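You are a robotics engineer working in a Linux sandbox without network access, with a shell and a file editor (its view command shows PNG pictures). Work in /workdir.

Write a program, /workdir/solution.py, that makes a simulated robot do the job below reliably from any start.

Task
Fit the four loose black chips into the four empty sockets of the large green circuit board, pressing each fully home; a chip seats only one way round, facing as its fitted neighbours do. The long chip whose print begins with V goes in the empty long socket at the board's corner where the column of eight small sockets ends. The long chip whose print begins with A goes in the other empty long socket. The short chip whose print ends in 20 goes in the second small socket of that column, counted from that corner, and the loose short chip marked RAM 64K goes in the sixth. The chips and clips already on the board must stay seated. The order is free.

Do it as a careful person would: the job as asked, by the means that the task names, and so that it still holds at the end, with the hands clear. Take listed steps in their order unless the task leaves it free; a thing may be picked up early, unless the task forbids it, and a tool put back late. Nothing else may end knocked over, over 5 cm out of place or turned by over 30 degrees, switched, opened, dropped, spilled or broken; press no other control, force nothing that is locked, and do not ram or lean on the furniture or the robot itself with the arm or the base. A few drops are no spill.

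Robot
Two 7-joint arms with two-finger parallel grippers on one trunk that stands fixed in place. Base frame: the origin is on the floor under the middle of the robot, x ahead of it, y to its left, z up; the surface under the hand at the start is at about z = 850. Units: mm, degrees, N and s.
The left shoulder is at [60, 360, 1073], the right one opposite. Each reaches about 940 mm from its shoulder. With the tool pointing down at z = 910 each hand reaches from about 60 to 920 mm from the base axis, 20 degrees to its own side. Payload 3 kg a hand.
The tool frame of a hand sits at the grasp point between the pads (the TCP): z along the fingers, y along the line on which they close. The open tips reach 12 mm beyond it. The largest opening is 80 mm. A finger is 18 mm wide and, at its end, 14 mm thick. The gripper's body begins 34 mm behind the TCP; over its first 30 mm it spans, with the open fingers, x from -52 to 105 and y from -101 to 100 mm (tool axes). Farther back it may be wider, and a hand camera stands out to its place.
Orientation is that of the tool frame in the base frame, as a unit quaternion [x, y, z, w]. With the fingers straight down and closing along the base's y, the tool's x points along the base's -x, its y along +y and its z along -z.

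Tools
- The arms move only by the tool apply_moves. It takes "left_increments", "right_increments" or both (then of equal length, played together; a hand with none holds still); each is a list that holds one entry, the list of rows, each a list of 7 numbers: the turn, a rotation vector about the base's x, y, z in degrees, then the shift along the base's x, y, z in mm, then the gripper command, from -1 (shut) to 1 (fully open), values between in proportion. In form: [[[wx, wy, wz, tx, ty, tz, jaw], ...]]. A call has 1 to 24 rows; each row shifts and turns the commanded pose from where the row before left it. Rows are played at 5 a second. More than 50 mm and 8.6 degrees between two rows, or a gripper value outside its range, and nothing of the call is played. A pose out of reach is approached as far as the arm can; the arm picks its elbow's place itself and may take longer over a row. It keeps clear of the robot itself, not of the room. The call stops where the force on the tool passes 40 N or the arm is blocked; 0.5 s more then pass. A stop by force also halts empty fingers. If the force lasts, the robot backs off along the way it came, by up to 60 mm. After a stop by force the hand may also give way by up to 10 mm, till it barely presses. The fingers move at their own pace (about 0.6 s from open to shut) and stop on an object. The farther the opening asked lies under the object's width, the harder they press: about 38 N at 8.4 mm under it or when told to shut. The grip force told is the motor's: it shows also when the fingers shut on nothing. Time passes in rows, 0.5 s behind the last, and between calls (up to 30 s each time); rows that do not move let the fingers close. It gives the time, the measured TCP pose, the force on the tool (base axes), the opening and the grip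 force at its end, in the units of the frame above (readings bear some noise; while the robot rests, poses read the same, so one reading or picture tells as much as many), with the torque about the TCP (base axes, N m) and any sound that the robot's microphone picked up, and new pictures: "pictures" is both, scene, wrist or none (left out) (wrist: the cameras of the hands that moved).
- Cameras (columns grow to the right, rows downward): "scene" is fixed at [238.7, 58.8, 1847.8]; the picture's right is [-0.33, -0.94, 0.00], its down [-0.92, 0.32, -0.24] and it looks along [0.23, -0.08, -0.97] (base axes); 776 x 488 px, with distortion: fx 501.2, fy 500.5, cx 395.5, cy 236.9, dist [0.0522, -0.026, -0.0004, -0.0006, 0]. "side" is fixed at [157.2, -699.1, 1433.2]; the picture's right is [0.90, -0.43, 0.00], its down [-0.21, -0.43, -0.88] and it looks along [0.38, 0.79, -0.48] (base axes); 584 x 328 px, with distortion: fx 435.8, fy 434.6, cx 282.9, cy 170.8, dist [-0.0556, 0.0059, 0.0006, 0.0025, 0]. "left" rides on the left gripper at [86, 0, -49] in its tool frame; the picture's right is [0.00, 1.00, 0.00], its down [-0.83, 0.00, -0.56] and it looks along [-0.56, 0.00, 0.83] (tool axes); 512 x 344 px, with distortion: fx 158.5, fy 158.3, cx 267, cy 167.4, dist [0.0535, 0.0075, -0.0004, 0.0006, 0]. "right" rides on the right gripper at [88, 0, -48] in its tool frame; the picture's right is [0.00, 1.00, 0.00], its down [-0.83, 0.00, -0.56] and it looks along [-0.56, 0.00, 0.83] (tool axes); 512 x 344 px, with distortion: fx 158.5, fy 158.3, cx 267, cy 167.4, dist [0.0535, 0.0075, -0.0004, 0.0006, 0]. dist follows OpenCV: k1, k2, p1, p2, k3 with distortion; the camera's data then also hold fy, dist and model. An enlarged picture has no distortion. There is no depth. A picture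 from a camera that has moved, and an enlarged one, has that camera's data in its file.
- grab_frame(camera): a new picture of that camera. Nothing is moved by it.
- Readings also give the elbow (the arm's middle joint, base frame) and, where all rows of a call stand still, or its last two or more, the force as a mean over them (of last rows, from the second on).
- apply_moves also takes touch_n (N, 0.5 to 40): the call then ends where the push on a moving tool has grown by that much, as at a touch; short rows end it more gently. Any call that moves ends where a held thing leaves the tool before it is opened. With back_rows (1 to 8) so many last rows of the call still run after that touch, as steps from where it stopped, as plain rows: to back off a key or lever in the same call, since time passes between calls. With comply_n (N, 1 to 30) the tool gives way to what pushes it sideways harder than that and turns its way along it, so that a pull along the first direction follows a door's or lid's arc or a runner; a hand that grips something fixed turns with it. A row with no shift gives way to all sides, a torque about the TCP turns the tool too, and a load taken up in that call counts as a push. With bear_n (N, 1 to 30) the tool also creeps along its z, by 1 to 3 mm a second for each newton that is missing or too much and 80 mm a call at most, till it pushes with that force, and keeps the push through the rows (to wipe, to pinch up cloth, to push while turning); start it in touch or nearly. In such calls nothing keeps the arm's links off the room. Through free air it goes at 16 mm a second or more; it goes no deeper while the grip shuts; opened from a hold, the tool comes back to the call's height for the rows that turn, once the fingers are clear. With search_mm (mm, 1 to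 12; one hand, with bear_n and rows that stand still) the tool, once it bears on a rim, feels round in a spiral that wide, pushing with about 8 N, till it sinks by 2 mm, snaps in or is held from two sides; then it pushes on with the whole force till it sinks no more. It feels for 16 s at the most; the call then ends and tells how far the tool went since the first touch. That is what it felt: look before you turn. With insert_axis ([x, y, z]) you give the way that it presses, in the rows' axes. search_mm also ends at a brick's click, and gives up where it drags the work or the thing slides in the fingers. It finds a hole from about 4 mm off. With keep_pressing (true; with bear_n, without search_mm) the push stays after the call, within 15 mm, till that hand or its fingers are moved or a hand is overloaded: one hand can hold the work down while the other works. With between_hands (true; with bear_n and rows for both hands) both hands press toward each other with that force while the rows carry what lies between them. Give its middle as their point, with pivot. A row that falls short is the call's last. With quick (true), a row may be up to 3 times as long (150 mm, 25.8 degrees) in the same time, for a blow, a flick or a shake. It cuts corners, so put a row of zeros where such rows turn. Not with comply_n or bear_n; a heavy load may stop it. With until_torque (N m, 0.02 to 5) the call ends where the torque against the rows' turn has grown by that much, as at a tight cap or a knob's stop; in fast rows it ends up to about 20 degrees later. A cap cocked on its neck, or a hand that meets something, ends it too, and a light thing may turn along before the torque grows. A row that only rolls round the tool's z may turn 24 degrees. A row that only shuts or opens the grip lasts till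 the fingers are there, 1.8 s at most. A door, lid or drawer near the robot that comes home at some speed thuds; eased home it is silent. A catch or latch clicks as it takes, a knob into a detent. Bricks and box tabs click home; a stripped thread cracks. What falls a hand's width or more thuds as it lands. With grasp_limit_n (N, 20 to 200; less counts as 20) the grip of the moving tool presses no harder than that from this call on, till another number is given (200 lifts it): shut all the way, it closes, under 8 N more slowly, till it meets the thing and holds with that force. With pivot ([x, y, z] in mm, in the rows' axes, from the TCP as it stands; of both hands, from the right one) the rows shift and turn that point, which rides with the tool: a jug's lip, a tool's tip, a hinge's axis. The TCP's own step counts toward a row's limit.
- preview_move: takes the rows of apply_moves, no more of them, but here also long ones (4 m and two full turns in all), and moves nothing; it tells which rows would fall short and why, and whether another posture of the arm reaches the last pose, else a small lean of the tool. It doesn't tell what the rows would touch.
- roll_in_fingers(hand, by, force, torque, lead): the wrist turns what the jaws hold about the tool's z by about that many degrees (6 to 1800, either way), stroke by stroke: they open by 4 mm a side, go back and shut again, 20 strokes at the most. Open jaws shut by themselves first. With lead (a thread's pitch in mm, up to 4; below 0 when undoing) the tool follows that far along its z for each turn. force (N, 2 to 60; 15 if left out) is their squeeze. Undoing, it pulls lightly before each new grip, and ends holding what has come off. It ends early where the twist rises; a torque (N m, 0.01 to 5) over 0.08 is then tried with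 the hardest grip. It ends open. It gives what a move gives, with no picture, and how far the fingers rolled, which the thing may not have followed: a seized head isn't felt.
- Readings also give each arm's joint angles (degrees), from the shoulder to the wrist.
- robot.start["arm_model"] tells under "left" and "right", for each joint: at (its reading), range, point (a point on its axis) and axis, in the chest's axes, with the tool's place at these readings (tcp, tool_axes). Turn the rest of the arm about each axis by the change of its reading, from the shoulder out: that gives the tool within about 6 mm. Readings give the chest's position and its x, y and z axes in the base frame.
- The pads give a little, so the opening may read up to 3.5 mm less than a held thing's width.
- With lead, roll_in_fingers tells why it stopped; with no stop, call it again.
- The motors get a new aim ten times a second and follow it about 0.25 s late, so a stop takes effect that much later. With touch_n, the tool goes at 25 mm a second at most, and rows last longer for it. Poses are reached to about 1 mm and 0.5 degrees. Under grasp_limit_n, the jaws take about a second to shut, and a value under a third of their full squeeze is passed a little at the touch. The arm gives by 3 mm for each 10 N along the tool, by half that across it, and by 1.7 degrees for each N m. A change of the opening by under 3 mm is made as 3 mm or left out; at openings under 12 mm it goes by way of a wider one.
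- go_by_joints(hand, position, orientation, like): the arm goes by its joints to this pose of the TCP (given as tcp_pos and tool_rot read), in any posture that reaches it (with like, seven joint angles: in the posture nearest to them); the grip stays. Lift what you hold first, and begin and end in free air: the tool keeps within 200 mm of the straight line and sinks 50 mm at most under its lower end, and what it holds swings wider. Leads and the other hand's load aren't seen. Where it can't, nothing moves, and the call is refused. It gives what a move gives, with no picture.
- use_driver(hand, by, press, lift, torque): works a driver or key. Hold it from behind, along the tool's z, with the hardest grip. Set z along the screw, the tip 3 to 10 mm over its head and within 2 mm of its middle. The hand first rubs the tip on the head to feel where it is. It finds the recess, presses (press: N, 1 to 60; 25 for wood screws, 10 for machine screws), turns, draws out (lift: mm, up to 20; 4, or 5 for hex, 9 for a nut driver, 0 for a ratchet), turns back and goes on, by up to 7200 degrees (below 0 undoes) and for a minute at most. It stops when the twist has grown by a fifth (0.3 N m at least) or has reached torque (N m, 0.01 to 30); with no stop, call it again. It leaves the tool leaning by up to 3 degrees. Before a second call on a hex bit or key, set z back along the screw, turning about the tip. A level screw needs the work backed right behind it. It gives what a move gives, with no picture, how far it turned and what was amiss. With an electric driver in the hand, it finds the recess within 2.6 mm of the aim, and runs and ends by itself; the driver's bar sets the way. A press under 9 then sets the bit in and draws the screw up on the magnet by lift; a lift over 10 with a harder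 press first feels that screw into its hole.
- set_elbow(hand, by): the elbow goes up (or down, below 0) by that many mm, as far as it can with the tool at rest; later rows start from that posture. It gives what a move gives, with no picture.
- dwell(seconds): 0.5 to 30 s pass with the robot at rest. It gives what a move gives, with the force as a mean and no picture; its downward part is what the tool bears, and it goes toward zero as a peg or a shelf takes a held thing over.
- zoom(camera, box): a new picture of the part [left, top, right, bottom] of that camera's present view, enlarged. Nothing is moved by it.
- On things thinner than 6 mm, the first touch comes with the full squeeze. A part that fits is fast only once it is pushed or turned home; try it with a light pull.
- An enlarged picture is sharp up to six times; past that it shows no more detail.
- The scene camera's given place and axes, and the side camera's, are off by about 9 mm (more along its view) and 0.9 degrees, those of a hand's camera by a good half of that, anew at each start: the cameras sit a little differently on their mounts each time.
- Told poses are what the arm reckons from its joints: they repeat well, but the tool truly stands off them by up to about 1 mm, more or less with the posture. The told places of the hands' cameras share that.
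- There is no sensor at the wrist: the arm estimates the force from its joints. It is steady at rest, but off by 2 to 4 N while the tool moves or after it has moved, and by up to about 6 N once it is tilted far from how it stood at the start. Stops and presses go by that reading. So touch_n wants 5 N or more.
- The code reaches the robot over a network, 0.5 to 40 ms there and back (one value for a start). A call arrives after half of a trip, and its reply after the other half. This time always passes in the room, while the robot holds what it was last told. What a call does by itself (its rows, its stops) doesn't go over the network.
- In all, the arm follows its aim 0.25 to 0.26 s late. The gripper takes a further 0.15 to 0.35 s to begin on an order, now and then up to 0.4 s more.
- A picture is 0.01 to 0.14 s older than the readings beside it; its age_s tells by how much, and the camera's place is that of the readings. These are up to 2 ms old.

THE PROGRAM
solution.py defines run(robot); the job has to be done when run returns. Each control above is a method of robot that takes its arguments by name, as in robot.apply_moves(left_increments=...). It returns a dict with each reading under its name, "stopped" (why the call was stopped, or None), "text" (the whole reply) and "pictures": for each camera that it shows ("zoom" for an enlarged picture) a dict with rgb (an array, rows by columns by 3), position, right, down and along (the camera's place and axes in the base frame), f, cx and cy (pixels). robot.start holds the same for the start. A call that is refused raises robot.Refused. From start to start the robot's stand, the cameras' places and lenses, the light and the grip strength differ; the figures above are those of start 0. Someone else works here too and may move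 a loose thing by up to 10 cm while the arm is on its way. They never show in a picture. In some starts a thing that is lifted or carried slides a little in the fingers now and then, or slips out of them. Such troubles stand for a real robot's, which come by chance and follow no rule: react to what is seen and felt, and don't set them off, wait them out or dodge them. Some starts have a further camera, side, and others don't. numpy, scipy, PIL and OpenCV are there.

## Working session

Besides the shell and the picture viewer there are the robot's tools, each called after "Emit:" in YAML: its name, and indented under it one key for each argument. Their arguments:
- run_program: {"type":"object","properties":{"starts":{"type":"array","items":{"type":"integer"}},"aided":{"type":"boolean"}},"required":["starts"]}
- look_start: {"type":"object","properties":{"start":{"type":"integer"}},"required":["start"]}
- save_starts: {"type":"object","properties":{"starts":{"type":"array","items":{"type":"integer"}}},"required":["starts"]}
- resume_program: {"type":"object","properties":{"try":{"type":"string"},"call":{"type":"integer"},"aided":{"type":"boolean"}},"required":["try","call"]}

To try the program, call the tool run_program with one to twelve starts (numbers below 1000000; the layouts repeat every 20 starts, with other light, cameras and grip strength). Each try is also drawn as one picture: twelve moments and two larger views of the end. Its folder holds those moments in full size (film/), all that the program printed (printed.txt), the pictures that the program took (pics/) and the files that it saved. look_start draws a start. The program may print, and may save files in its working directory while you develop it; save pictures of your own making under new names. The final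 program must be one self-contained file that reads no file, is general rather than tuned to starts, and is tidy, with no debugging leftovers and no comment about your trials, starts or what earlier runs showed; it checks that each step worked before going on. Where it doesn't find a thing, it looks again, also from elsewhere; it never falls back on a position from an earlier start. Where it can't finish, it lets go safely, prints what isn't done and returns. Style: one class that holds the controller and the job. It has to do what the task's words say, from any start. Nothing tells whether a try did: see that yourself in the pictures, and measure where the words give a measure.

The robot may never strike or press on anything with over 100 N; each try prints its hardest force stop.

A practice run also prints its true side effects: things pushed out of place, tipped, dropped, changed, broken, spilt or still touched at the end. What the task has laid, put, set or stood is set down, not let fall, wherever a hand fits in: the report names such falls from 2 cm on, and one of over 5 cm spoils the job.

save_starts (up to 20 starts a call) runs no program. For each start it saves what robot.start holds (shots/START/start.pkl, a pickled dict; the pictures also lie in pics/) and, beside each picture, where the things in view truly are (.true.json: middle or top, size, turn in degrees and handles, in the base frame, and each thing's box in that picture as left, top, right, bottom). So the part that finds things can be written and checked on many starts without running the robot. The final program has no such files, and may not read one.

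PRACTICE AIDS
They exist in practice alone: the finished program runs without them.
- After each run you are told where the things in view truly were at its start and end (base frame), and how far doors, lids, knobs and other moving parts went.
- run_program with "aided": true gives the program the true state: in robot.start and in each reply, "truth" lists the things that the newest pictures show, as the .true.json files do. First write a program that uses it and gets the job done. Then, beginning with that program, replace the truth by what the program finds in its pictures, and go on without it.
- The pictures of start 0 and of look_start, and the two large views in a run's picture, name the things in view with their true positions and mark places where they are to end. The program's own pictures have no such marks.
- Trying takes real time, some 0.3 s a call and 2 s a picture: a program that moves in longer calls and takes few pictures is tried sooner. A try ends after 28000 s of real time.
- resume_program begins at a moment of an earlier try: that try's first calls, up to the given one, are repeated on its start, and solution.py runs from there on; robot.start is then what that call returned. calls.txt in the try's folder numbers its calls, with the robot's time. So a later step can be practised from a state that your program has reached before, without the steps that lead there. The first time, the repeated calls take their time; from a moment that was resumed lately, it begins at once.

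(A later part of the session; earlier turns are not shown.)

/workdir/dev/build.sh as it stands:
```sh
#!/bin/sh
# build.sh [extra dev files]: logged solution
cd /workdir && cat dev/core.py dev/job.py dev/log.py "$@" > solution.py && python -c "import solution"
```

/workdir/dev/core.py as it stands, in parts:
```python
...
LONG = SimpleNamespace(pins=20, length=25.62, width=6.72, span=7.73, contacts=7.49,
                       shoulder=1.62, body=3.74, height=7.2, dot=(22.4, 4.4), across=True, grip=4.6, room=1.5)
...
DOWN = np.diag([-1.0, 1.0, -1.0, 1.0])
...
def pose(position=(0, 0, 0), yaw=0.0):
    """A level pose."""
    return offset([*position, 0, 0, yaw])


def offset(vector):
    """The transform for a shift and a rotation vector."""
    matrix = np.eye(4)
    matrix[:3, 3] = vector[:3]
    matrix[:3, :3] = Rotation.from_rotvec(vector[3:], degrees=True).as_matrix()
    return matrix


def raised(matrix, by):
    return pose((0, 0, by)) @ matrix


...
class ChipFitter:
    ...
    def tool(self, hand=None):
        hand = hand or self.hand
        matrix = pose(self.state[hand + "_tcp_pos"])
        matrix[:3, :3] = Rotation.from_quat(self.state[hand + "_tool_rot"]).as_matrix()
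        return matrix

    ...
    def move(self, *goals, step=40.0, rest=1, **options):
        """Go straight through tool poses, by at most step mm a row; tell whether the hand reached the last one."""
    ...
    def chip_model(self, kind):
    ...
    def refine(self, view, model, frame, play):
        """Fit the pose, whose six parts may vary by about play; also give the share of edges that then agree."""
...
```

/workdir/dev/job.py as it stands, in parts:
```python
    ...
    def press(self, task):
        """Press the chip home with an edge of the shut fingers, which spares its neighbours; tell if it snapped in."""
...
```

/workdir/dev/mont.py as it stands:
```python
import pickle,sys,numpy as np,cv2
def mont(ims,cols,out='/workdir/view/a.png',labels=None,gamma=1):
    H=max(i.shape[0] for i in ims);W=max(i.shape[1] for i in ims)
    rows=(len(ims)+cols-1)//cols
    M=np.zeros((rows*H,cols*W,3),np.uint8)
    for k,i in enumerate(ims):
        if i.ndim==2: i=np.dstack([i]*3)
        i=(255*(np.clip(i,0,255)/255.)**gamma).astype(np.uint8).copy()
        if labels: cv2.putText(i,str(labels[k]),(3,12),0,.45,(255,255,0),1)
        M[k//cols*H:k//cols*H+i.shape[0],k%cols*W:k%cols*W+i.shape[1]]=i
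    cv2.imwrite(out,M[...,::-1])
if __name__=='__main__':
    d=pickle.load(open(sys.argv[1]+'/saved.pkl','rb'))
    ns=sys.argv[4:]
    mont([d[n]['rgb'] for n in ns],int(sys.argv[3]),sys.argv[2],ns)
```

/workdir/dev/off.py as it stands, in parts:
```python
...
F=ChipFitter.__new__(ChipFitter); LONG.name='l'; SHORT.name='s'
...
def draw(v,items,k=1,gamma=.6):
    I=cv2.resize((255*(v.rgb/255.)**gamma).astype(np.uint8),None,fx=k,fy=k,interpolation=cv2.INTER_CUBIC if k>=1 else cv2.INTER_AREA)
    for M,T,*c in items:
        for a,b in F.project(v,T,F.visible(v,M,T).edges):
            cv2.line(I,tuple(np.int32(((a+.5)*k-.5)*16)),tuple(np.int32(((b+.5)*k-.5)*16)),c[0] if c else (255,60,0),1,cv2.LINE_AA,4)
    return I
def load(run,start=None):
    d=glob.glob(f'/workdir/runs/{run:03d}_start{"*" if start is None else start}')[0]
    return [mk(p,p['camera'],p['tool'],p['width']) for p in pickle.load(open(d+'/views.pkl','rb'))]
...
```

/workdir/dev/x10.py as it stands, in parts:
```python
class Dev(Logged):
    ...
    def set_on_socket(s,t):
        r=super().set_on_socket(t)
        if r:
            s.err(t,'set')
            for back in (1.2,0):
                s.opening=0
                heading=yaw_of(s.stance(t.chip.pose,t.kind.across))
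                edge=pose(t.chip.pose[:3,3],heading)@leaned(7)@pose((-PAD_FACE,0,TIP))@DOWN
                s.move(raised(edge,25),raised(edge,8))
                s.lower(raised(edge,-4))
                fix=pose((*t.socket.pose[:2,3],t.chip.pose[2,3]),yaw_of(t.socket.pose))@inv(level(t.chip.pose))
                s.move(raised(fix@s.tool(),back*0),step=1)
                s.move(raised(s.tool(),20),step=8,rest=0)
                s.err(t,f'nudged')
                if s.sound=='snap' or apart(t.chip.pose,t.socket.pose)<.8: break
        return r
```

```bash
cd /workdir; for s in 0 1; do cat runs/021_start$s/printed.txt; grep "ERR\|HEARD\| press \|plan_grip\|let_go" runs/021_start$s/log.txt | cut -c1-150; done; grep -A12 "ERR set 20" runs/021_start0/log.txt | cut -c1-150
```

```text
42|73|v14  plan_grip L[450.2 50.0 858.0 -0.2 0.3 89.5] tilt 0 ('[450.3 50.0 865.6 0.0 0.0 -90.5]', True, 0.0)
57|98|v18   let_go [-0.5 3.5 8.1 -0.0 -0.0 2.3]
64|107|v20  ERR set V [0.1 3.4 0.4 0.2 1.0 2.3] board [ 0.1 -0.1 -0.1] -0.1
75|125|v22  ERR nudged V [-2.8 3.5 0.4 -0.9 0.4 2.3] board [-0.1  0.3 -0. ] 0.1
87|143|v24  ERR nudged V [-2.3 3.4 0.6 -0.7 0.7 2.2] board [ 0.  -0.3 -0.1] -0.1
89|149|v27  plan_grip L[618.8 50.9 865.6 -0.9 0.6 91.9] tilt 1 ('[617.8 50.9 873.2 5.0 -0.2 -88.1]', True, 0.0)
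104|171|v29   let_go [-0.5 172.4 -3.9 3.8 0.4 -0.5]
123|202|v33  plan_grip L[449.5 51.1 858.1 -0.2 0.7 89.1] tilt 1 ('[449.5 51.0 865.7 0.0 0.0 -90.9]', True, 0.0)
149|243|v39  plan_grip L[474.8 51.1 858.1 -0.2 0.3 89.4] tilt 0 ('[474.8 51.0 865.7 0.0 0.0 -90.6]', True, 0.0)
163|265|v43   let_go [0.0 0.1 5.5 0.0 -0.3 -0.1]
170|274|v45  ERR set V [0.9 0.3 0.3 0.3 -0.3 0.0] board [ 0.6 -0.2 -0.7] -0.0
180|289|v47  ERR nudged V [0.6 0.1 0.4 0.3 -0.3 0.0] board [-0.2  0.1  0.3] 0.1
190|306|v48   play l 21 28 [622.4 57.9 878.6 0.2 6.4 -90.3] F [1.5, -0.9, 1.5] w 0.0 F CHANGED BY AS MUCH AS WAS AS HEARD snap
191|309|v48  press V = True
202|324|v52  plan_grip S[469.8 150.0 857.4 -0.3 0.4 89.6] tilt 0 ('[469.8 150.0 866.0 0.0 0.0 -0.4]', False, 0.0)
217|347|v56   let_go [0.3 -3.2 9.9 -0.2 0.1 -1.9]
223|355|v58  ERR set 20 [0.4 -3.2 -0.2 -0.2 -0.5 -1.8] board [-0.2 -0.2  0.1] 0.1
234|370|v60  ERR nudged 20 [-0.1 -2.5 -0.1 -0.4 -0.7 -1.2] board [ 0.   0.3 -0.1] -0.0
238|376|v60  play l 12 6 [662.0 85.2 878.4 -0.1 7.0 -1.5] F [1.1, -1.3, -2.0] w 0.0 F CHANGED BY AS MUCH AS WAS AS HEARD snap
244|386|v62  ERR nudged 20 [0.5 -0.2 -0.1 -0.3 -1.3 -1.1] board [ 0.1 -0.2  0.3] -0.0
254|404|v62  press 20 = True
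263|416|v66  plan_grip S[399.7 109.7 857.6 -0.2 0.5 89.6] tilt 1 ('[399.7 109.7 866.2 0.0 0.0 -0.4]', False, 0.0)
280|449|v70   let_go [2.1 -3.0 8.9 -0.2 -0.1 5.2]
286|460|v72  ERR set 64K [3.1 -2.5 0.0 0.3 0.6 4.9] board [ 0.1 -0.2  0.3] -0.0
297|482|v74  ERR nudged 64K [2.9 -1.9 0.1 0.7 -0.0 4.5] board [-0.1 -0.   0. ] 0.0
308|501|v76  ERR nudged 64K [2.5 -1.7 -0.0 0.6 0.2 3.8] board [-0.1  0.   0.1] -0.0
310|507|v81  plan_grip S[721.0 88.2 865.5 0.7 -0.2 93.4] tilt 1 ('[719.0 89.1 876.6 -5.1 12.3 2.4]', False, 12.0)
327|536|v83   let_go [21.6 317.8 -4.9 -0.1 -5.1 0.1]
343|568|v87  plan_grip S[401.0 109.2 857.7 0.1 -0.3 89.3] tilt 0 ('[401.0 109.2 866.3 0.0 0.0 -0.7]', False, 0.0)
360|601|v91   let_go [0.0 -0.1 8.3 0.2 0.0 0.2]
366|612|v93  ERR set 64K [0.2 0.3 -0.3 -0.0 1.6 -2.4] board [-0.2 -0.  -0.6] 0.1
370|625|v93  play l 12 6 [711.9 86.0 878.2 0.2 6.8 -2.7] F [0.5, -0.6, -1.6] w 0.0 F CHANGED BY AS MUCH AS WAS AS HEARD snap
376|640|v95  ERR nudged 64K [0.6 -0.3 -0.1 -0.6 2.0 -2.6] board [ 0.1 -0.  -0.1] -0.1
386|670|v95  press 64K = True
400|691|v99  plan_grip L[450.0 -49.8 858.4 -0.4 0.2 90.0] tilt 0 ('[450.0 -49.8 866.0 0.0 0.0 90.0]', True, 0.0)
416|720|v103   let_go [-1.4 2.9 6.3 0.3 -0.3 3.2]
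422|730|v105  ERR set A [-2.3 2.5 0.4 0.5 0.2 3.8] board [-0.6  0.1  0.2] 0.1
434|747|v107  ERR nudged A [-1.9 2.5 0.8 -0.1 0.8 3.7] board [-0.   0.   0.1] -0.0
444|764|v109  ERR nudged A [-2.4 2.7 0.6 0.0 0.7 3.8] board [ 0.2  0.1 -0.5] 0.0
446|769|v111  plan_grip L[652.7 -145.5 865.5 -0.4 0.8 93.6] tilt 1 ('[651.7 -145.5 873.8 -0.3 -5.0 3.6]', False, 0.0)
464|804|v113   let_go [93.5 204.3 -3.7 0.1 0.3 -0.2]
492|846|v117  plan_grip L[451.7 -49.8 858.3 -0.2 0.2 89.3] tilt 0 ('[451.8 -49.8 865.9 0.0 0.0 89.3]', True, 0.0)
508|867|v121   let_go [0.6 -0.4 4.5 -0.2 0.1 -0.1]
514|874|v123  ERR set A [-0.6 -0.3 0.5 -0.1 1.0 0.4] board [-0.   0.2  1.3] 0.5
524|887|v125  ERR nudged A [-0.4 -0.4 0.5 -0.3 0.9 0.2] board [-0.1 -0.   0.3] -0.1
530|894|v126   play r 13 6 [655.6 -150.5 878.4 -0.2 7.1 90.2] F [0.5, -0.2, -1.3] w 0.0 F CHANGED BY AS MUCH AS WAS AS HEARD snap
535|901|v126  press A = True
48|80|v14  plan_grip L[399.8 0.6 856.5 -0.5 0.3 89.9] tilt 1 ('[399.8 0.6 864.1 0.0 0.0 -90.1]', True, 0.0)
85|139|v20  plan_grip L[514.6 3.2 858.7 -0.1 0.2 88.9] tilt 0 ('[514.6 3.2 866.3 0.0 0.0 -91.1]', True, 0.0)
100|165|v24   let_go [-1.6 3.0 6.2 0.1 -0.0 -0.0]
106|175|v26  ERR set V [-0.7 2.8 0.2 -0.3 0.3 -0.7] board [-0.1  0.   0.1] 0.1
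118|192|v28  ERR nudged V [-1.3 2.6 0.2 -0.7 0.3 -0.7] board [-0.1  0.1 -0.4] 0.0
130|209|v30  ERR nudged V [-0.6 3.0 0.1 -0.7 0.5 -0.6] board [ 0.3 -0.4  0.4] -0.2
131|213|v32  plan_grip L[568.3 0.4 863.6 -0.7 0.4 89.3] tilt 1 ('[567.3 0.4 871.2 5.0 0.1 -90.7]', True, 0.0)
147|236|v34   let_go [-1.7 170.5 -2.4 4.5 -0.0 0.1]
166|265|v38  plan_grip L[400.6 0.1 856.4 -0.3 0.6 89.6] tilt 1 ('[400.7 0.1 864.0 0.0 0.0 -90.4]', True, 0.0)
181|289|v42   let_go [0.2 0.1 6.9 0.2 -0.1 -0.3]
188|298|v44  ERR set V [1.6 0.4 0.6 -0.6 -0.2 -0.2] board [ 0.5 -0.7 -0.9] -0.1
193|305|v44  play l 12 6 [570.9 8.8 877.3 0.1 7.1 -90.6] F [-1.8, -1.6, 1.4] w 0.0 F CHANGED BY AS MUCH AS WAS AS HEARD snap
200|316|v46  ERR nudged V [0.0 0.8 0.3 0.5 0.7 -0.3] board [ 0.2  0.3 -0.1] 0.0
209|332|v46  press V = True
219|346|v50  plan_grip S[420.0 100.7 855.7 -0.6 0.6 89.7] tilt 1 ('[420.0 100.6 864.3 0.0 0.0 -0.3]', False, 0.0)
235|369|v54   let_go [-0.5 4.0 10.4 0.1 -0.0 3.9]
242|379|v56  ERR set 20 [-1.3 -0.5 -0.3 0.1 -0.5 -7.5] board [-0.4 -0.   0.2] 0.0
246|384|v56  play l 13 6 [610.5 37.0 877.0 0.2 7.3 -7.6] F [-1.4, 0.0, 0.4] w 0.0 F CHANGED BY AS MUCH AS WAS AS HEARD snap
252|395|v58  ERR nudged 20 [0.1 -0.2 0.2 -0.3 -0.1 -7.5] board [ 0.3 -0.1 -0.2] -0.1
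262|411|v58  press 20 = True
271|425|v62  plan_grip S[350.0 60.6 856.1 -0.5 0.1 89.9] tilt 0 ('[350.1 60.6 864.7 0.0 0.0 -0.1]', False, 0.0)
288|455|v66   let_go [0.2 -3.1 10.6 -0.1 0.3 -2.4]
294|466|v68  ERR set 64K [-0.0 -2.4 0.0 -0.3 0.6 -2.8] board [ 0.4  0.1 -0. ] 0.1
305|493|v70  ERR nudged 64K [0.1 -2.4 -0.2 -0.2 1.4 -2.2] board [-0.2  0.   0.2] 0.0
311|506|v70  play l 4 [662.4 36.2 876.7 0.1 7.1 -0.5] F [0.1, -0.6, 0.0] w 0.0  HEARD snap
316|515|v72  ERR nudged 64K [0.1 0.2 -0.3 -0.6 1.9 -2.1] board [ 0.1  0.2 -0.4] 0.0
326|543|v72  press 64K = True
340|566|v76  plan_grip L[401.1 -100.9 858.0 -0.5 0.4 90.3] tilt 1 ('[401.1 -100.9 865.6 0.0 0.0 90.3]', True, 0.0)
376|626|v82  plan_grip L[442.9 -136.2 857.8 0.8 -0.3 94.1] tilt 1 ('[442.8 -136.2 865.4 0.0 0.0 94.1]', True, 0.0)
392|656|v86   let_go [-1.6 -3.9 7.0 0.1 -0.3 -2.8]
398|667|v88  ERR set A [-3.0 -3.5 1.4 1.0 3.0 -2.7] board [0.2 0.3 0.3] 0.0
409|684|v90  ERR nudged A [-3.1 -3.2 2.0 0.1 3.7 -2.6] board [ 0.3 -0.2  0.1] 0.0
420|701|v92  ERR nudged A [-3.3 -3.3 2.1 0.3 3.9 -2.8] board [-0.1  0.3 -0.1] 0.0
421|705|v94  plan_grip L[609.8 -198.1 867.0 0.3 4.0 87.4] tilt 4 ('[608.7 -198.3 874.6 -5.0 -0.2 87.4]', True, 0.0)
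437|731|v96   let_go [96.3 205.4 -2.0 5.2 -0.4 -0.0]
466|774|v100  plan_grip L[400.7 -98.4 858.3 -0.7 0.3 90.1] tilt 1 ('[400.7 -98.4 865.9 0.0 0.0 90.1]', True, 0.0)
482|801|v104   let_go [-0.5 -0.4 5.4 -0.0 -0.3 0.2]
488|810|v106  ERR set A [-2.4 -0.1 0.8 -1.4 1.3 0.9] board [0.5 0.8 0.4] -0.1
492|816|v106  play r 12 6 [606.8 -203.1 878.1 -0.3 7.0 91.1] F [-1.8, 0.5, -0.1] w 0.0 F CHANGED BY AS MUCH AS WAS AS HEARD snap
498|826|v108  ERR nudged A [-0.3 0.2 0.9 0.3 0.8 1.1] board [ 0.1 -0.4  0.1] -0.1
508|843|v108  press A = True
223|355|v58  ERR set 20 [0.4 -3.2 -0.2 -0.2 -0.5 -1.8] board [-0.2 -0.2  0.1] 0.1
224|356|v58  play l 4 [662.3 85.9 887.2 0.2 6.9 -2.4] F [1.4, -0.5, -2.2] w 0.0  
228|360|v58  play l 13 6 [662.5 85.8 878.0 0.2 7.0 -1.9] F [1.9, 0.3, -0.8] w 0.0 F CHANGED BY AS MUCH AS WAS AS 
229|363|v58  play l 5 [659.4 85.2 878.0 0.2 6.9 -0.2] F [1.9, 0.4, -2.1] w 0.0  
230|365|v58  play l 3 [659.1 85.2 897.9 0.2 6.9 -0.2] F [1.0, -1.1, -2.4] w 0.0  
232|367|v58  play l 7 [719.3 89.6 932.0 -0.2 0.6 -0.1] F [0.6, -1.3, -2.1] w 0.0  
232|368|v59   fit S[653.9 85.3 865.6 -0.0 -0.4 89.7] = [653.9 85.5 865.5 0.0 -0.1 89.7],0.92
232|368|v59   fit S[653.9 85.3 865.6 -0.0 -0.4 89.7] = [653.9 85.5 865.5 0.0 -0.1 89.7],0.92
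232|368|v59  locate S[653.9 85.3 865.6 -0.0 -0.4 89.7],6 = view
232|368|v59  notch_sign  = 0.73411345
234|369|v59  play l 5 [734.5 86.7 932.4 -0.1 -0.1 -2.5] F [3.7, -1.1, -2.4] w 0.0  
234|370|v60   fit S[669.9 85.6 865.3 -0.2 -0.5 87.8] = [669.3 85.4 865.4 -0.4 -0.7 88.4],0.90
234|370|v60   fit S[669.9 85.6 865.3 -0.2 -0.5 87.8] = [669.3 85.4 865.4 -0.4 -0.7 88.4],0.90
```

```bash
cd /workdir
python - <<'E'
s=open('dev/x10.py').read()
s=s.replace("for back in (1.2,0):","for back in (1.0,1.8):").replace("s.move(raised(fix@s.tool(),back*0),step=1)","s.move(raised(s.tool(),-back),raised(fix@s.tool(),-back),step=1)")
open('dev/x10.py','w').write(s)
E
sh dev/build.sh dev/x10.py; grep -B14 "v20  plan_grip" runs/021_start1/log.txt | cut -c1-150;  grep -A14 "v14  plan_grip" runs/021_start1/log.txt | cut -c1-150
```

```text
79|131|v18   play r 17 [449.8 -420.0 1100.8 0.1 0.0 0.0] F [-1.7, 0.9, 0.2] w 0.0  
83|135|v18   play l 18 [571.0 -28.4 907.4 -0.1 0.2 -89.8] F [-0.7, -0.9, -1.2] w 0.0  
83|136|v19    fit L[571.3 1.3 859.7 0.0 0.0 89.9] = [571.2 1.4 859.6 0.2 0.3 89.9],1.00
83|136|v19    fit L[571.3 1.3 859.7 0.0 0.0 89.9] = [571.2 1.4 859.6 0.2 0.3 89.9],1.00
83|136|v19   locate L[571.3 1.3 859.7 0.0 0.0 89.9],6 = view
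83|136|v19  measure_socket L[571.3 1.3 859.7 0.0 0.0 89.9] = True
85|138|v19   play l 7 [515.3 -57.5 927.7 0.0 0.0 -90.6] F [0.2, -0.3, 0.4] w 0.0  
85|139|v20    fit L[516.6 1.6 859.9 -0.0 0.1 89.3] = [514.6 3.2 858.7 -0.1 0.2 88.9],0.99
85|139|v20    fit L[516.6 1.6 859.9 -0.0 0.1 89.3] = [514.6 3.2 858.7 -0.1 0.2 88.9],0.99
85|139|v20   locate L[516.6 1.6 859.9 -0.0 0.1 89.3],6 = view
85|139|v20   notch_sign  = 1.3205504
85|139|v20   likeness 8x,V,False = 0.88
85|139|v20   likeness 8x,A,False = 0.38
85|139|v20  identify L[516.6 1.6 859.9 -0.0 0.1 89.3] = True
85|139|v20  plan_grip L[514.6 3.2 858.7 -0.1 0.2 88.9] tilt 0 ('[514.6 3.2 866.3 0.0 0.0 -91.1]', True, 0.0)
48|80|v14  plan_grip L[399.8 0.6 856.5 -0.5 0.3 89.9] tilt 1 ('[399.8 0.6 864.1 0.0 0.0 -90.1]', True, 0.0)
50|82|v14   play l 8 [399.5 0.7 878.3 0.2 0.1 -90.3] F [-1.6, -0.1, -1.1] w 28.7  
52|84|v14   play l 6 6 [399.8 0.3 863.8 -0.1 -0.2 -90.0] F [-2.3, 0.4, -0.1] w 28.7  
52|85|v15    fit L[399.8 0.6 856.5 -0.5 0.3 89.9] = [399.9 0.1 856.4 0.1 0.6 89.8],0.97
52|85|v15   locate L[399.8 0.6 856.5 -0.5 0.3 89.9] = view
53|86|v15   play l 2 [399.7 0.4 863.8 -0.1 -0.2 -90.0] F [-2.5, 0.5, -0.3] w 14.0  
55|89|v15   play l 5 [399.5 0.6 885.8 -0.1 -0.2 -89.8] F [-1.7, 0.7, 0.3] w 14.0  
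55|89|v15  pick L[399.8 0.6 856.5 -0.5 0.3 89.9] = True
55|90|v16   hold True [0.6 -0.0 -7.3 0.1 0.6 179.5] q0.60
58|95|v16   play l 10 [514.4 2.5 885.5 -0.0 0.8 -90.2] F [-1.3, 1.0, -0.7] w 0.0 THE HELD THING LEFT THE TOOL;  
58|95|v16  set_on_socket V = False
58|95|v16 attempt V = None
62|98|v16   play l 17 [449.2 420.4 1100.5 0.1 -0.2 -0.2] F [-1.4, 1.3, 0.4] w 0.0  
65|103|v16   play r 14 [689.1 -105.8 1091.5 0.2 15.1 -0.1] F [-2.5, 2.5, 1.0] w 0.0  
75|125|v17    play r 18 [517.2 62.2 925.8 -0.2 -0.1 90.2] F [-0.3, 0.5, 0.1] w 0.0  
```

Emit:
run_program:
  starts: [2,6]
  aided: true

```text
start 2: the program ran to its end; ended at 364 s after 283 calls; force stops 0; side effects: none; picture: runs/022_start2/film.png
truly, at the start (base frame, mm): circuit board middle [693.0, -116.0, 865.0], turned -90.0 degrees; block battery middle [670.0, 269.0, 888.0], turned -90.0 degrees; tester socket lever middle [585.0, 289.0, 901.0], turned to 0.0 degrees (shut 0.0, open 85.0); test key middle [592.0, 230.0, 878.0], slid to -0.0 (shut 0.0, open 2.0); memory chip tester middle [618.0, 260.0, 872.0], turned -90.0 degrees; eraser timer dial middle [724.0, 338.0, 884.0], turned to 0.0 degrees (shut 0.0, open 270.0); eraser start key middle [732.0, 384.0, 909.0], slid to -0.0 (shut 0.0, open 2.0); block battery middle [652.0, 336.0, 858.0], turned -6.0 degrees; colour trimmer middle [633.0, 44.0, 860.0], turned to 40.0 degrees (shut 0.0, open 240.0); U16 memory chip middle [654.0, 36.0, 861.0], turned -90.0 degrees; U14 memory chip middle [679.0, 36.0, 861.0], turned -90.0 degrees; U13 memory chip middle [692.0, 36.0, 861.0], turned -90.0 degrees; processor chip middle [622.0, -126.0, 861.0], turned -90.0 degrees; U12 memory chip middle [705.0, 36.0, 861.0],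 turned -90.0 degrees; jumper clip middle [811.0, 178.0, 855.0], turned -90.0 degrees; U10 memory chip middle [732.0, 36.0, 861.0], turned -90.0 degrees
truly, at the end (base frame, mm): circuit board middle [692.0, -116.0, 865.0], turned -91.0 degrees; red test probe middle [534.0, -466.0, 856.0], turned -90.0 degrees; windowed chip middle [553.0, 378.0, 859.0], turned -92.0 degrees; red banana plug middle [566.0, -445.0, 855.0], turned 63.0 degrees; tester socket lever middle [585.0, 289.0, 901.0], turned to 0.0 degrees (shut 0.0, open 85.0); chip tray middle [572.0, 400.0, 854.0], turned -90.0 degrees; windowed chip middle [591.0, 378.0, 859.0], turned -87.0 degrees; black test probe middle [606.0, -466.0, 856.0], turned -90.0 degrees; flux brush middle [542.0, 600.0, 860.0], turned -86.0 degrees; black banana plug middle [638.0, -445.0, 855.0], turned 82.0 degrees; test key middle [592.0, 230.0, 878.0], slid to -0.0 (shut 0.0, open 2.0); block battery middle [652.0, 336.0, 858.0], turned -6.0 degrees; memory chip tester middle [618.0, 260.0, 872.0], turned -90.0 degrees; cartridge middle [659.0, 523.0, 860.0], turned -85.0 degrees; block battery middle [670.0, 269.0, 888.0], turned -90.0 degrees; eraser start key middle [732.0, 384.0, 909.0], slid to -0.0 (shut 0.0, open 2.0)
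truly, parts that move: tester socket lever turns from 0 (shut) to 85 (open) degrees: 0 at the start, 0 to 0 on the way, 0 at the end; test key slides from 0 (shut) to 2 (open) mm: -0 at the start, -0 to -0 on the way, -0 at the end; eraser timer dial turns from 0 (shut) to 270 (open) degrees: 0 at the start, 0 to 0 on the way, 0 at the end; eraser start key slides from 0 (shut) to 2 (open) mm: -0 at the start, -0 to -0 on the way, -0 at the end; colour trimmer turns from 0 (shut) to 240 (open) degrees: 40 at the start, 40 to 40 on the way, 40 at the end; channel switch slides from 0 (shut) to 4 (open) mm: 0 at the start, 0 to 0 on the way, 0 at the end; board power switch turns from 0 (shut) to 22 (open) degrees: -0 at the start, -0 to -0 on the way, -0 at the end

start 6: the program ran to its end; ended at 910 s after 633 calls; force stops 0; side effects: none; picture: runs/022_start6/film.png
truly, at the start (base frame, mm): circuit board middle [693.0, -66.0, 865.0], turned -90.0 degrees; tester socket lever middle [585.0, 339.0, 901.0], turned to 0.0 degrees (shut 0.0, open 85.0); block battery middle [670.0, 319.0, 888.0], turned -90.0 degrees; test key middle [592.0, 280.0, 878.0], slid to -0.0 (shut 0.0, open 2.0); memory chip tester middle [618.0, 310.0, 872.0], turned -90.0 degrees; eraser start key middle [732.0, 434.0, 909.0], slid to -0.0 (shut 0.0, open 2.0); eraser timer dial middle [724.0, 388.0, 884.0], turned to 0.0 degrees (shut 0.0, open 270.0); block battery middle [652.0, 386.0, 858.0], turned -6.0 degrees; windowed chip middle [591.0, 428.0, 859.0], turned -87.0 degrees; processor chip middle [622.0, -76.0, 861.0], turned -90.0 degrees; windowed chip middle [553.0, 428.0, 859.0], turned -92.0 degrees; ultraviolet eraser middle [791.0, 434.0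, 889.0], turned -90.0 degrees; chip tray middle [572.0, 450.0, 854.0], turned -90.0 degrees; eraser drawer middle [766.0, 460.0, 869.0], slid to 0.0 (shut 0.0, open 85.0); display chip middle [622.0, -13.0, 861.0], turned -90.0 degrees; red crocodile clip middle [712.0, -8.0, 886.0], turned -90.0 degrees
truly, at the end (base frame, mm): circuit board middle [694.0, -66.0, 865.0], turned -90.0 degrees; tester socket lever middle [585.0, 339.0, 901.0], turned to 0.0 degrees (shut 0.0, open 85.0); red test probe middle [534.0, -416.0, 856.0], turned -90.0 degrees; windowed chip middle [553.0, 428.0, 859.0], turned -92.0 degrees; red banana plug middle [566.0, -395.0, 855.0], turned 63.0 degrees; chip tray middle [572.0, 450.0, 854.0], turned -90.0 degrees; windowed chip middle [591.0, 428.0, 859.0], turned -87.0 degrees; black test probe middle [606.0, -416.0, 856.0], turned -90.0 degrees; test key middle [592.0, 280.0, 878.0], slid to -0.0 (shut 0.0, open 2.0); black banana plug middle [638.0, -395.0, 855.0], turned 82.0 degrees; memory chip tester middle [618.0, 310.0, 872.0], turned -90.0 degrees; block battery middle [652.0, 386.0, 858.0], turned -6.0 degrees; block battery middle [670.0, 319.0, 888.0], turned -90.0 degrees; flux brush middle [542.0, 650.0, 860.0], turned -86.0 degrees; battery cell middle [495.0, -650.0, 857.0], turned -82.0 degrees; brass wool tip cleaner middle [695.0, -422.0, 864.0], turned -90.0 degrees
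truly, parts that move: tester socket lever turns from 0 (shut) to 85 (open) degrees: 0 at the start, 0 to 0 on the way, 0 at the end; test key slides from 0 (shut) to 2 (open) mm: -0 at the start, -0 to -0 on the way, -0 at the end; eraser start key slides from 0 (shut) to 2 (open) mm: -0 at the start, -0 to -0 on the way, -0 at the end; eraser timer dial turns from 0 (shut) to 270 (open) degrees: 0 at the start, 0 to 0 on the way, 0 at the end; eraser drawer slides from 0 (shut) to 85 (open) mm: 0 at the start, 0 to 0 on the way, 0 at the end; channel switch slides from 0 (shut) to 4 (open) mm: 0 at the start, 0 to 0 on the way, 0 at the end; colour trimmer turns from 0 (shut) to 240 (open) degrees: 40 at the start, 40 to 40 on the way, 40 at the end; board power switch turns from 0 (shut) to 22 (open) degrees: -0 at the start, -0 to -0 on the way, -0 at the end
Not done: the chip marked "64K" is not seated in its socket.
```

```bash
cd /workdir; for s in 2 6; do cat runs/022_start$s/printed.txt; grep "ERR\|HEARD\| press \|plan_grip" runs/022_start$s/log.txt | sed 's/F CHANGED BY AS MUCH AS WAS AS/T/' | cut -c1-110; done; grep -A4 "ERR set" runs/022_start2/log.txt | grep play| cut -c1-110
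```

```text
47|97|v14  plan_grip L[450.5 -0.3 858.1 -0.2 0.1 89.7] tilt 0 ('[450.5 -0.3 865.7 0.0 0.0 -90.3]', True, 0.0)
70|139|v20  ERR set V [0.4 -3.3 0.4 -0.7 -0.1 1.6] board [ 0.2  0.1 -0.4] 0.0
82|161|v22  ERR nudged V [0.6 -3.3 0.1 -0.1 0.1 1.5] board [-0.3 -0.1  0.2] 0.1
93|184|v24  ERR nudged V [0.3 -2.5 0.1 0.6 0.3 1.3] board [-0.  -0.1 -0. ] 0.0
95|191|v27  plan_grip L[624.1 0.6 865.8 -0.1 0.0 91.1] tilt 0 ('[623.0 0.6 873.3 5.0 -0.1 -89.0]', True, 0.0)
131|260|v33  plan_grip L[449.9 -0.6 858.1 -0.0 0.4 89.5] tilt 0 ('[449.9 -0.6 865.7 0.0 0.0 -90.5]', True, 0.0
152|303|v39  ERR set V [1.2 -0.6 0.1 0.1 -0.1 0.8] board [ 0.1 -0.5 -0. ] 0.0
157|310|v39  play l 13 6 [622.2 7.6 878.8 -0.1 6.8 -89.7] F [-1.2, 1.0, -0.3] w 0.0 T HEARD snap
164|323|v41  ERR nudged V [0.6 -0.1 0.6 0.7 0.3 0.8] board [-0.2  0.3  0. ] 0.0
173|340|v41  press V = True
184|357|v45  plan_grip S[470.1 99.5 857.4 0.2 0.6 89.6] tilt 1 ('[470.1 99.5 866.0 0.0 0.0 -0.4]', False, 0.0)
206|394|v51  ERR set 20 [-0.3 -2.8 0.2 1.1 0.2 5.3] board [0.1 0.1 0. ] 0.1
217|413|v53  ERR nudged 20 [-0.3 -2.3 0.0 0.8 0.1 4.3] board [-0.2 -0.1 -0. ] 0.0
224|426|v53  play l 3 [660.2 36.2 893.0 -0.3 7.5 -0.5] F [-0.3, 0.2, -0.5] w 0.0  HEARD snap
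228|433|v55  ERR nudged 20 [0.1 -0.2 0.4 0.5 -0.5 4.2] board [ 0.2 -0.   0.1] -0.0
238|452|v55  press 20 = True
247|464|v59  plan_grip S[400.1 59.7 857.5 0.7 -0.5 89.8] tilt 1 ('[400.0 59.7 866.1 0.0 0.0 -0.2]', False, 0.0
270|506|v65  ERR set 64K [-1.0 -3.9 0.3 1.0 0.5 -0.5] board [-0.2  0.4 -0.4] -0.1
281|535|v67  ERR nudged 64K [-0.4 -3.7 0.1 0.7 0.4 -0.2] board [ 0.1 -0.4  0.4] 0.0
288|551|v67  play l 7 [714.1 35.9 878.4 -0.3 7.1 -0.4] F [3.4, 1.6, 3.3] w 0.0  HEARD snap
292|560|v69  ERR nudged 64K [0.3 0.2 0.1 0.7 2.1 -0.4] board [ 0.1  0.2 -0.2] -0.0
302|588|v69  press 64K = True
318|609|v73  plan_grip L[450.8 -100.2 858.0 -0.4 0.6 90.0] tilt 1 ('[450.9 -100.2 865.6 0.0 0.0 90.0]', True, 
340|651|v79  ERR set A [1.6 0.7 -0.1 0.9 0.3 -2.8] board [-2.9 -1.2  0.1] -180.5
346|661|v79  play r 5 [654.3 -200.7 877.6 -0.0 6.8 90.0] F [0.7, 1.3, 8.1] w 0.0  HEARD snap
351|670|v81  ERR nudged A [-0.7 -0.2 0.8 -0.6 0.7 -2.7] board [-0.2  2.6  0.1] 179.9
360|685|v81  press A = True
Not done: the chip marked "64K" is not seated in its socket.
49|98|v14  plan_grip L[449.9 50.1 857.6 -0.1 0.5 89.6] tilt 0 ('[449.9 50.1 865.2 0.0 0.0 -90.4]', True, 0.0)
71|139|v20  ERR set V [-1.0 2.7 -0.1 0.3 0.5 -3.9] board [ 0.2  0.1 -0.2] -0.1
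83|158|v22  ERR nudged V [-1.0 1.9 0.4 0.2 -0.0 -3.8] board [-0.2 -0.   0. ] -0.0
89|170|v22  play l 5 [622.1 58.4 878.2 0.1 7.0 -90.3] F [1.0, 2.8, 5.1] w 0.0  HEARD snap
95|180|v24  ERR nudged V [0.1 0.2 0.2 -0.2 0.9 -3.7] board [ 0.2 -0.1 -0.1] -0.1
104|201|v24  press V = True
115|221|v28  plan_grip S[470.2 149.8 856.6 0.0 0.3 89.6] tilt 0 ('[470.2 149.8 865.2 0.0 0.0 -0.4]', False, 0.
138|267|v34  ERR set 20 [0.5 3.3 -0.4 0.4 0.4 -4.8] board [-0.1  0.2 -0.1] -0.1
144|279|v34  play l 7 [661.3 85.7 877.7 -0.4 6.8 -0.5] F [2.3, 0.2, 2.2] w 0.0  HEARD snap
149|289|v36  ERR nudged 20 [-0.4 0.0 0.2 0.3 -0.6 -2.7] board [0.1 0.1 0.2] 0.1
159|311|v36  press 20 = True
168|326|v40  plan_grip S[399.9 110.1 856.9 0.3 -0.2 89.7] tilt 0 ('[399.9 110.1 865.5 0.0 0.0 -0.3]', False, 0
191|366|v46  ERR set 64K [0.5 -3.3 0.2 0.8 0.4 5.6] board [-0.1  0.   0.1] 0.1
203|390|v48  ERR nudged 64K [0.3 -3.4 0.1 0.5 0.4 4.6] board [-0.1  0.1  0.1] 0.0
214|417|v50  ERR nudged 64K [-0.0 -2.3 0.0 0.5 1.8 3.8] board [-0.  -0.1  0.2] 0.0
216|424|v55  plan_grip S[721.9 85.8 864.5 0.6 0.9 93.5] tilt 1 None
261|506|v63  plan_grip S[721.8 85.9 864.5 0.5 1.3 93.2] tilt 1 None
308|587|v71  plan_grip S[721.9 85.7 864.4 0.5 1.0 93.4] tilt 1 None
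351|667|v79  plan_grip S[721.7 85.8 864.5 0.7 0.9 93.4] tilt 1 None
392|741|v87  plan_grip S[721.8 86.0 864.4 0.6 0.9 93.4] tilt 1 None
436|816|v95  plan_grip S[722.0 85.9 864.4 0.6 1.0 93.5] tilt 1 None
480|888|v103  plan_grip S[721.6 85.9 864.6 0.7 0.9 93.4] tilt 1 None
496|903|v107  plan_grip L[450.1 -49.9 857.7 -0.5 0.1 90.0] tilt 0 ('[450.1 -49.9 865.3 0.0 0.0 90.0]', True, 0
518|940|v113  ERR set A [-0.6 -2.9 0.4 -1.0 0.2 0.1] board [-0.1 -0.1 -0.1] 0.0
530|959|v115  ERR nudged A [-0.4 -2.1 0.4 -0.0 -0.1 0.1] board [0.3 0.1 0.1] 0.1
538|974|v115  play r 3 [656.1 -151.4 895.5 0.0 7.0 90.2] F [2.5, -0.4, -0.5] w 0.0  HEARD snap
541|982|v117  ERR nudged A [-0.1 -0.0 0.7 0.4 0.7 0.2] board [-0.2  0.   0.3] -0.2
551|1001|v117  press A = True
590|1086|v125  plan_grip S[722.1 86.1 864.4 0.6 1.0 93.4] tilt 1 None
635|1174|v133  plan_grip S[722.2 86.1 864.4 0.6 1.2 93.3] tilt 1 None
679|1251|v141  plan_grip S[722.3 86.2 864.6 0.5 1.1 93.5] tilt 1 None
722|1339|v149  plan_grip S[722.2 86.1 864.5 0.5 1.1 93.4] tilt 1 None
769|1428|v157  plan_grip S[722.0 86.0 864.5 0.5 1.2 93.4] tilt 1 None
814|1515|v165  plan_grip S[722.1 86.2 864.4 0.6 1.5 93.4] tilt 2 None
860|1605|v173  plan_grip S[721.9 86.1 864.4 0.7 0.8 93.4] tilt 1 None
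905|1692|v181  plan_grip S[722.0 86.0 864.4 0.5 1.0 93.4] tilt 1 None
71|141|v20  play l 4 [624.8 9.0 886.9 0.3 6.6 -88.4] F [-0.8, 0.3, -0.1] w 0.0  
74|146|v20  play l 12 6 [624.4 7.8 878.8 0.0 7.2 -88.3] F [-1.5, 1.5, 0.6] w 0.0 F CHANGED BY AS MUCH AS WAS A
76|151|v20  play l 7 [622.5 7.3 878.7 0.1 7.2 -89.9] F [0.4, 0.5, 2.1] w 0.0  
77|152|v20  play l 3 [621.7 6.9 897.7 -0.1 7.4 -89.9] F [0.9, 1.1, 0.0] w 0.0  
154|305|v39  play l 4 [622.8 8.2 887.4 -0.1 7.2 -89.6] F [-0.4, 0.0, 0.3] w 0.0  
157|310|v39  play l 13 6 [622.2 7.6 878.8 -0.1 6.8 -89.7] F [-1.2, 1.0, -0.3] w 0.0 F CHANGED BY AS MUCH AS WA
158|314|v39  play l 5 [622.3 7.6 878.7 -0.2 6.8 -90.1] F [0.1, 2.9, 1.9] w 0.0  
160|316|v39  play l 3 [621.9 6.4 898.0 -0.1 6.7 -90.2] F [-0.4, 1.9, -1.1] w 0.0  
207|395|v51  play l 4 [663.0 34.3 887.0 0.1 7.0 5.1] F [-0.8, 0.0, -0.4] w 0.0  
210|400|v51  play l 13 6 [662.5 34.4 878.0 0.1 7.0 5.1] F [-2.8, 0.9, 1.4] w 0.0 F CHANGED BY AS MUCH AS WAS A
212|404|v51  play l 6 [660.4 35.4 878.1 -0.0 6.7 -0.2] F [1.7, -1.3, 3.4] w 0.0  
213|407|v51  play l 3 [660.9 35.7 897.1 -0.0 6.8 -0.2] F [-1.1, 0.6, 0.5] w 0.0  
272|508|v65  play l 4 [716.3 34.8 886.4 0.2 6.9 -0.6] F [-0.7, 0.1, -0.3] w 0.0  
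274|517|v65  play l 12 6 [716.5 34.4 877.9 0.1 6.8 -0.6] F [-0.8, 0.3, 4.5] w 0.0  
277|525|v65  play l 8 [712.6 34.4 878.9 -0.2 6.8 -0.2] F [-0.8, -0.3, 8.0] w 0.0  
278|528|v65  play l 3 [711.9 35.7 893.8 -0.0 7.1 -0.3] F [0.6, 0.7, 1.4] w 0.0  
342|653|v79  play r 4 [652.6 -200.5 885.8 -0.1 7.2 86.9] F [-0.7, -0.5, 1.5] w 0.0  
345|657|v79  play r 13 6 [653.1 -200.9 877.2 0.3 6.8 86.9] F [-1.1, -1.3, 7.0] w 0.0  
346|661|v79  play r 5 [654.3 -200.7 877.6 -0.0 6.8 90.0] F [0.7, 1.3, 8.1] w 0.0  HEARD snap
347|663|v79  play r 3 [653.6 -202.2 893.3 0.2 7.0 90.0] F [1.3, 0.0, -1.0] w 0.0  
```

```bash
cd /workdir
awk '/>> attempt A/{c++} c>=1' runs/022_start2/log.txt | grep -v play | head -64 | cut -c1-130
```

```text
302|588|v69 >> attempt A
302|588|v69  in_socket A = False
311|599|v70    fit L[656.1 -193.0 862.0 0.0 0.0 89.9] = [656.4 -194.1 860.6 0.0 0.1 89.9],0.99
311|599|v70    fit L[656.1 -193.0 862.0 0.0 0.0 89.9] = [656.4 -194.1 860.6 0.0 0.1 89.9],0.99
311|599|v70   locate L[656.1 -193.0 862.0 0.0 0.0 89.9],6 = view
313|603|v71     fit L[622.8 -192.8 862.0 0.0 0.0 89.9] = [623.1 -193.1 862.0 -0.1 1.6 89.8],0.88
313|603|v71     fit L[622.8 -192.8 862.0 0.0 0.0 89.9] = [623.1 -193.1 862.0 -0.1 1.6 89.8],0.88
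313|603|v71    locate L[622.8 -192.8 862.0 0.0 0.0 89.9],6 = view
313|603|v71    notch_sign  = 0.77502203
315|606|v72     fit L[623.7 -127.3 865.9 1.5 0.3 89.7] = [623.2 -127.5 865.8 -0.5 0.8 89.8],0.91
315|606|v72     fit L[623.7 -127.3 865.9 1.5 0.3 89.7] = [623.2 -127.5 865.8 -0.5 0.8 89.8],0.91
315|606|v72    locate L[623.7 -127.3 865.9 1.5 0.3 89.7],6 = view
315|606|v72    notch_sign  = 0.8691683
315|606|v72   face_socket L[656.4 -194.1 860.6 0.0 0.0 89.9] = True
315|606|v72  measure_socket L[656.1 -193.0 862.0 0.0 0.0 89.9] = True
318|609|v73    fit L[450.4 -100.4 858.0 1.8 1.1 89.7] = [450.8 -100.2 858.0 -0.4 0.6 90.0],0.99
318|609|v73    fit L[450.4 -100.4 858.0 1.8 1.1 89.7] = [450.8 -100.2 858.0 -0.5 0.6 90.0],0.99
318|609|v73   locate L[450.4 -100.4 858.0 1.8 1.1 89.7],6 = view
318|609|v73   notch_sign  = 0.95480347
318|609|v73   likeness 6x,V,False = 0.31
318|609|v73   likeness 6x,A,False = 0.66
318|609|v73  identify L[450.4 -100.4 858.0 1.8 1.1 89.7] = True
318|609|v73  plan_grip L[450.8 -100.2 858.0 -0.4 0.6 90.0] tilt 1 ('[450.9 -100.2 865.6 0.0 0.0 90.0]', True, 0.0)
322|615|v74    fit L[450.8 -100.2 858.0 -0.4 0.6 90.0] = [450.8 -99.8 856.8 0.1 -0.1 90.0],0.95
322|615|v74   locate L[450.8 -100.2 858.0 -0.4 0.6 90.0] = view
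324|619|v74  pick L[450.8 -100.2 858.0 -0.4 0.6 90.0] = True
324|620|v75   hold True [1.1 -0.1 -8.5 0.2 -0.4 -0.0] q0.57
328|627|v76   hold True [1.2 -0.1 -8.6 0.1 -0.4 -0.1] q0.59
328|628|v77    fit L[656.4 -194.1 860.6 0.0 0.0 89.9] = [656.2 -194.1 860.5 -0.0 0.1 89.9],0.93
328|628|v77   locate L[656.4 -194.1 860.6 0.0 0.0 89.9] = view
334|642|v77   let_go [1.7 3.7 7.2 -0.1 0.3 -2.9]
336|645|v77  set_on_socket A = True
338|648|v78   fit L[623.1 -193.1 862.0 -0.1 1.6 89.8] = [621.8 -192.6 861.2 -26.4 -8.8 89.7],0.43
338|648|v78   fit L[623.1 -193.1 862.0 -0.1 1.6 89.8] = [620.2 -194.3 862.1 0.9 2.5 89.3],0.89
338|648|v78  locate L[623.1 -193.1 862.0 -0.1 1.6 89.8],6 = view
338|648|v78  notch_sign  = -0.39655256
340|651|v79   fit L[656.4 -194.1 864.6 0.0 0.0 89.9] = [655.4 -193.7 865.8 0.4 3.0 89.0],0.27
340|651|v79   fit L[656.4 -194.1 864.6 0.0 0.0 89.9] = [652.8 -193.7 864.6 0.9 0.3 87.1],0.97
340|651|v79  locate L[656.4 -194.1 864.6 0.0 0.0 89.9],6 = view
340|651|v79  notch_sign  = 0.90285397
340|651|v79  ERR set A [1.6 0.7 -0.1 0.9 0.3 -2.8] board [-2.9 -1.2  0.1] -180.5
349|667|v80   fit L[620.2 -194.3 862.1 -0.9 -2.5 -90.7] = [620.0 -191.7 862.2 0.1 -1.7 -90.8],0.91
349|667|v80   fit L[620.2 -194.3 862.1 -0.9 -2.5 -90.7] = [620.0 -191.7 862.2 0.1 -1.7 -90.8],0.91
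349|667|v80  locate L[620.2 -194.3 862.1 -0.9 -2.5 -90.7],6 = view
349|667|v80  notch_sign  = -0.77269506
351|669|v81   fit L[652.8 -193.7 864.6 0.9 0.3 87.1] = [653.6 -193.3 865.4 -0.6 0.7 87.2],0.98
351|670|v81   fit L[652.8 -193.7 864.6 0.9 0.3 87.1] = [653.6 -193.3 865.4 -0.6 0.7 87.2],0.98
351|670|v81  locate L[652.8 -193.7 864.6 0.9 0.3 87.1],6 = view
351|670|v81  notch_sign  = 0.9694681
351|670|v81  ERR nudged A [-0.7 -0.2 0.8 -0.6 0.7 -2.7] board [-0.2  2.6  0.1] 179.9
360|685|v81  press A = True
360|685|v81 attempt A = None
```

```bash
cd /workdir; for d in runs/01[5-8]_* runs/02*; do echo -n "${d#runs/}: "; awk '/>> attempt/{m=$NF} / hold /{if(m=="V"||m=="A") printf "%s ",substr($NF,4)}' $d/log.txt; echo -n "| "; awk '/>> attempt/{m=$NF} / hold /{if(m!="V"&&m!="A") printf "%s ",substr($NF,4)}' $d/log.txt; echo; done; python - <<'E'
exec(open('/workdir/dev/off.py').read())
vs=load(22,2); M=F.chip_model(LONG)
v=vs[75]; hold=inv(DOWN)@pose((1.1,-.1,-8.5))
T,q=F.refine(v,M,v.tool@hold,(2,2,2,3,3,1)); print(q)
mont([draw(v,[],1),draw(v,[(M,T)],1),draw(vs[78],[]),draw(vs[78],[(M,pose((620.2,-194.3,862.1),89.3)@offset([0,0,0,.9,2.5,0]))])],2)
E
```

```text
015_start3: 75 76 78 82 77 | 96 93 00 81 
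015_start5: 83 80 76 82 | 99 93 00 97 
015_start9: 79 76 82 82 | 97 88 00 89 
016_start0: 72 73 70 77 79 83 85 77 80 80 | 93 96 99 97 00 93 96 93 
016_start1: 75 75 79 83 | 00 00 96 97 96 95 97 00 97 
016_start2: 81 82 66 67 89 83 82 84 | 99 95 99 99 99 97 00 97 
016_start9: 74 78 88 79 83 82 86 85 | 75 80 79 97 71 75 97 88 99 71 79 93 96 93 73 76 99 70 
017_start2: 62 62 | 00 96 65 62 73 57 50 64 46 
017_start4: 58 56 54 59 | 96 83 96 00 96 
017_start6: 57 47 56 54 | 99 95 99 97 
018_start3: 62 45 53 94 53 34 | 58 79 86 72 77 86 
018_start7: 74 58 60 78 57 66 | 39 99 96 64 00 96 
018_start8: 70 60 52 79 56 51 | 80 96 95 83 97 97 
020_start10: 59 48 58 47 52 50 51 46 48 | 00 95 00 96 00 93 97 96 00 97 97 
020_start11: 56 50 53 51 61 42 43 | 00 96 00 95 00 96 99 00 00 97 
020_start3: 60 57 60 60 57 54 57 54 | 77 85 99 81 00 87 77 99 87 
020_start4: 62 56 48 56 57 55 59 | 99 96 00 96 00 93 99 96 96 96 
020_start5: 55 56 57 59 60 54 60 55 | 00 96 00 95 00 96 97 96 
020_start6: 62 51 51 42 47 58 56 60 55 | 82 96 99 95 00 97 00 97 
021_start0: 55 53 46 50 48 54 59 50 55 | 96 97 97 95 97 96 
021_start1: 60 55 50 63 49 62 59 60 59 58 | 97 95 99 97 
022_start2: 47 54 42 56 57 59 | 99 96 00 96 
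022_start6: 55 51 57 52 | 95 95 96 97 
0.8582089552238806
```

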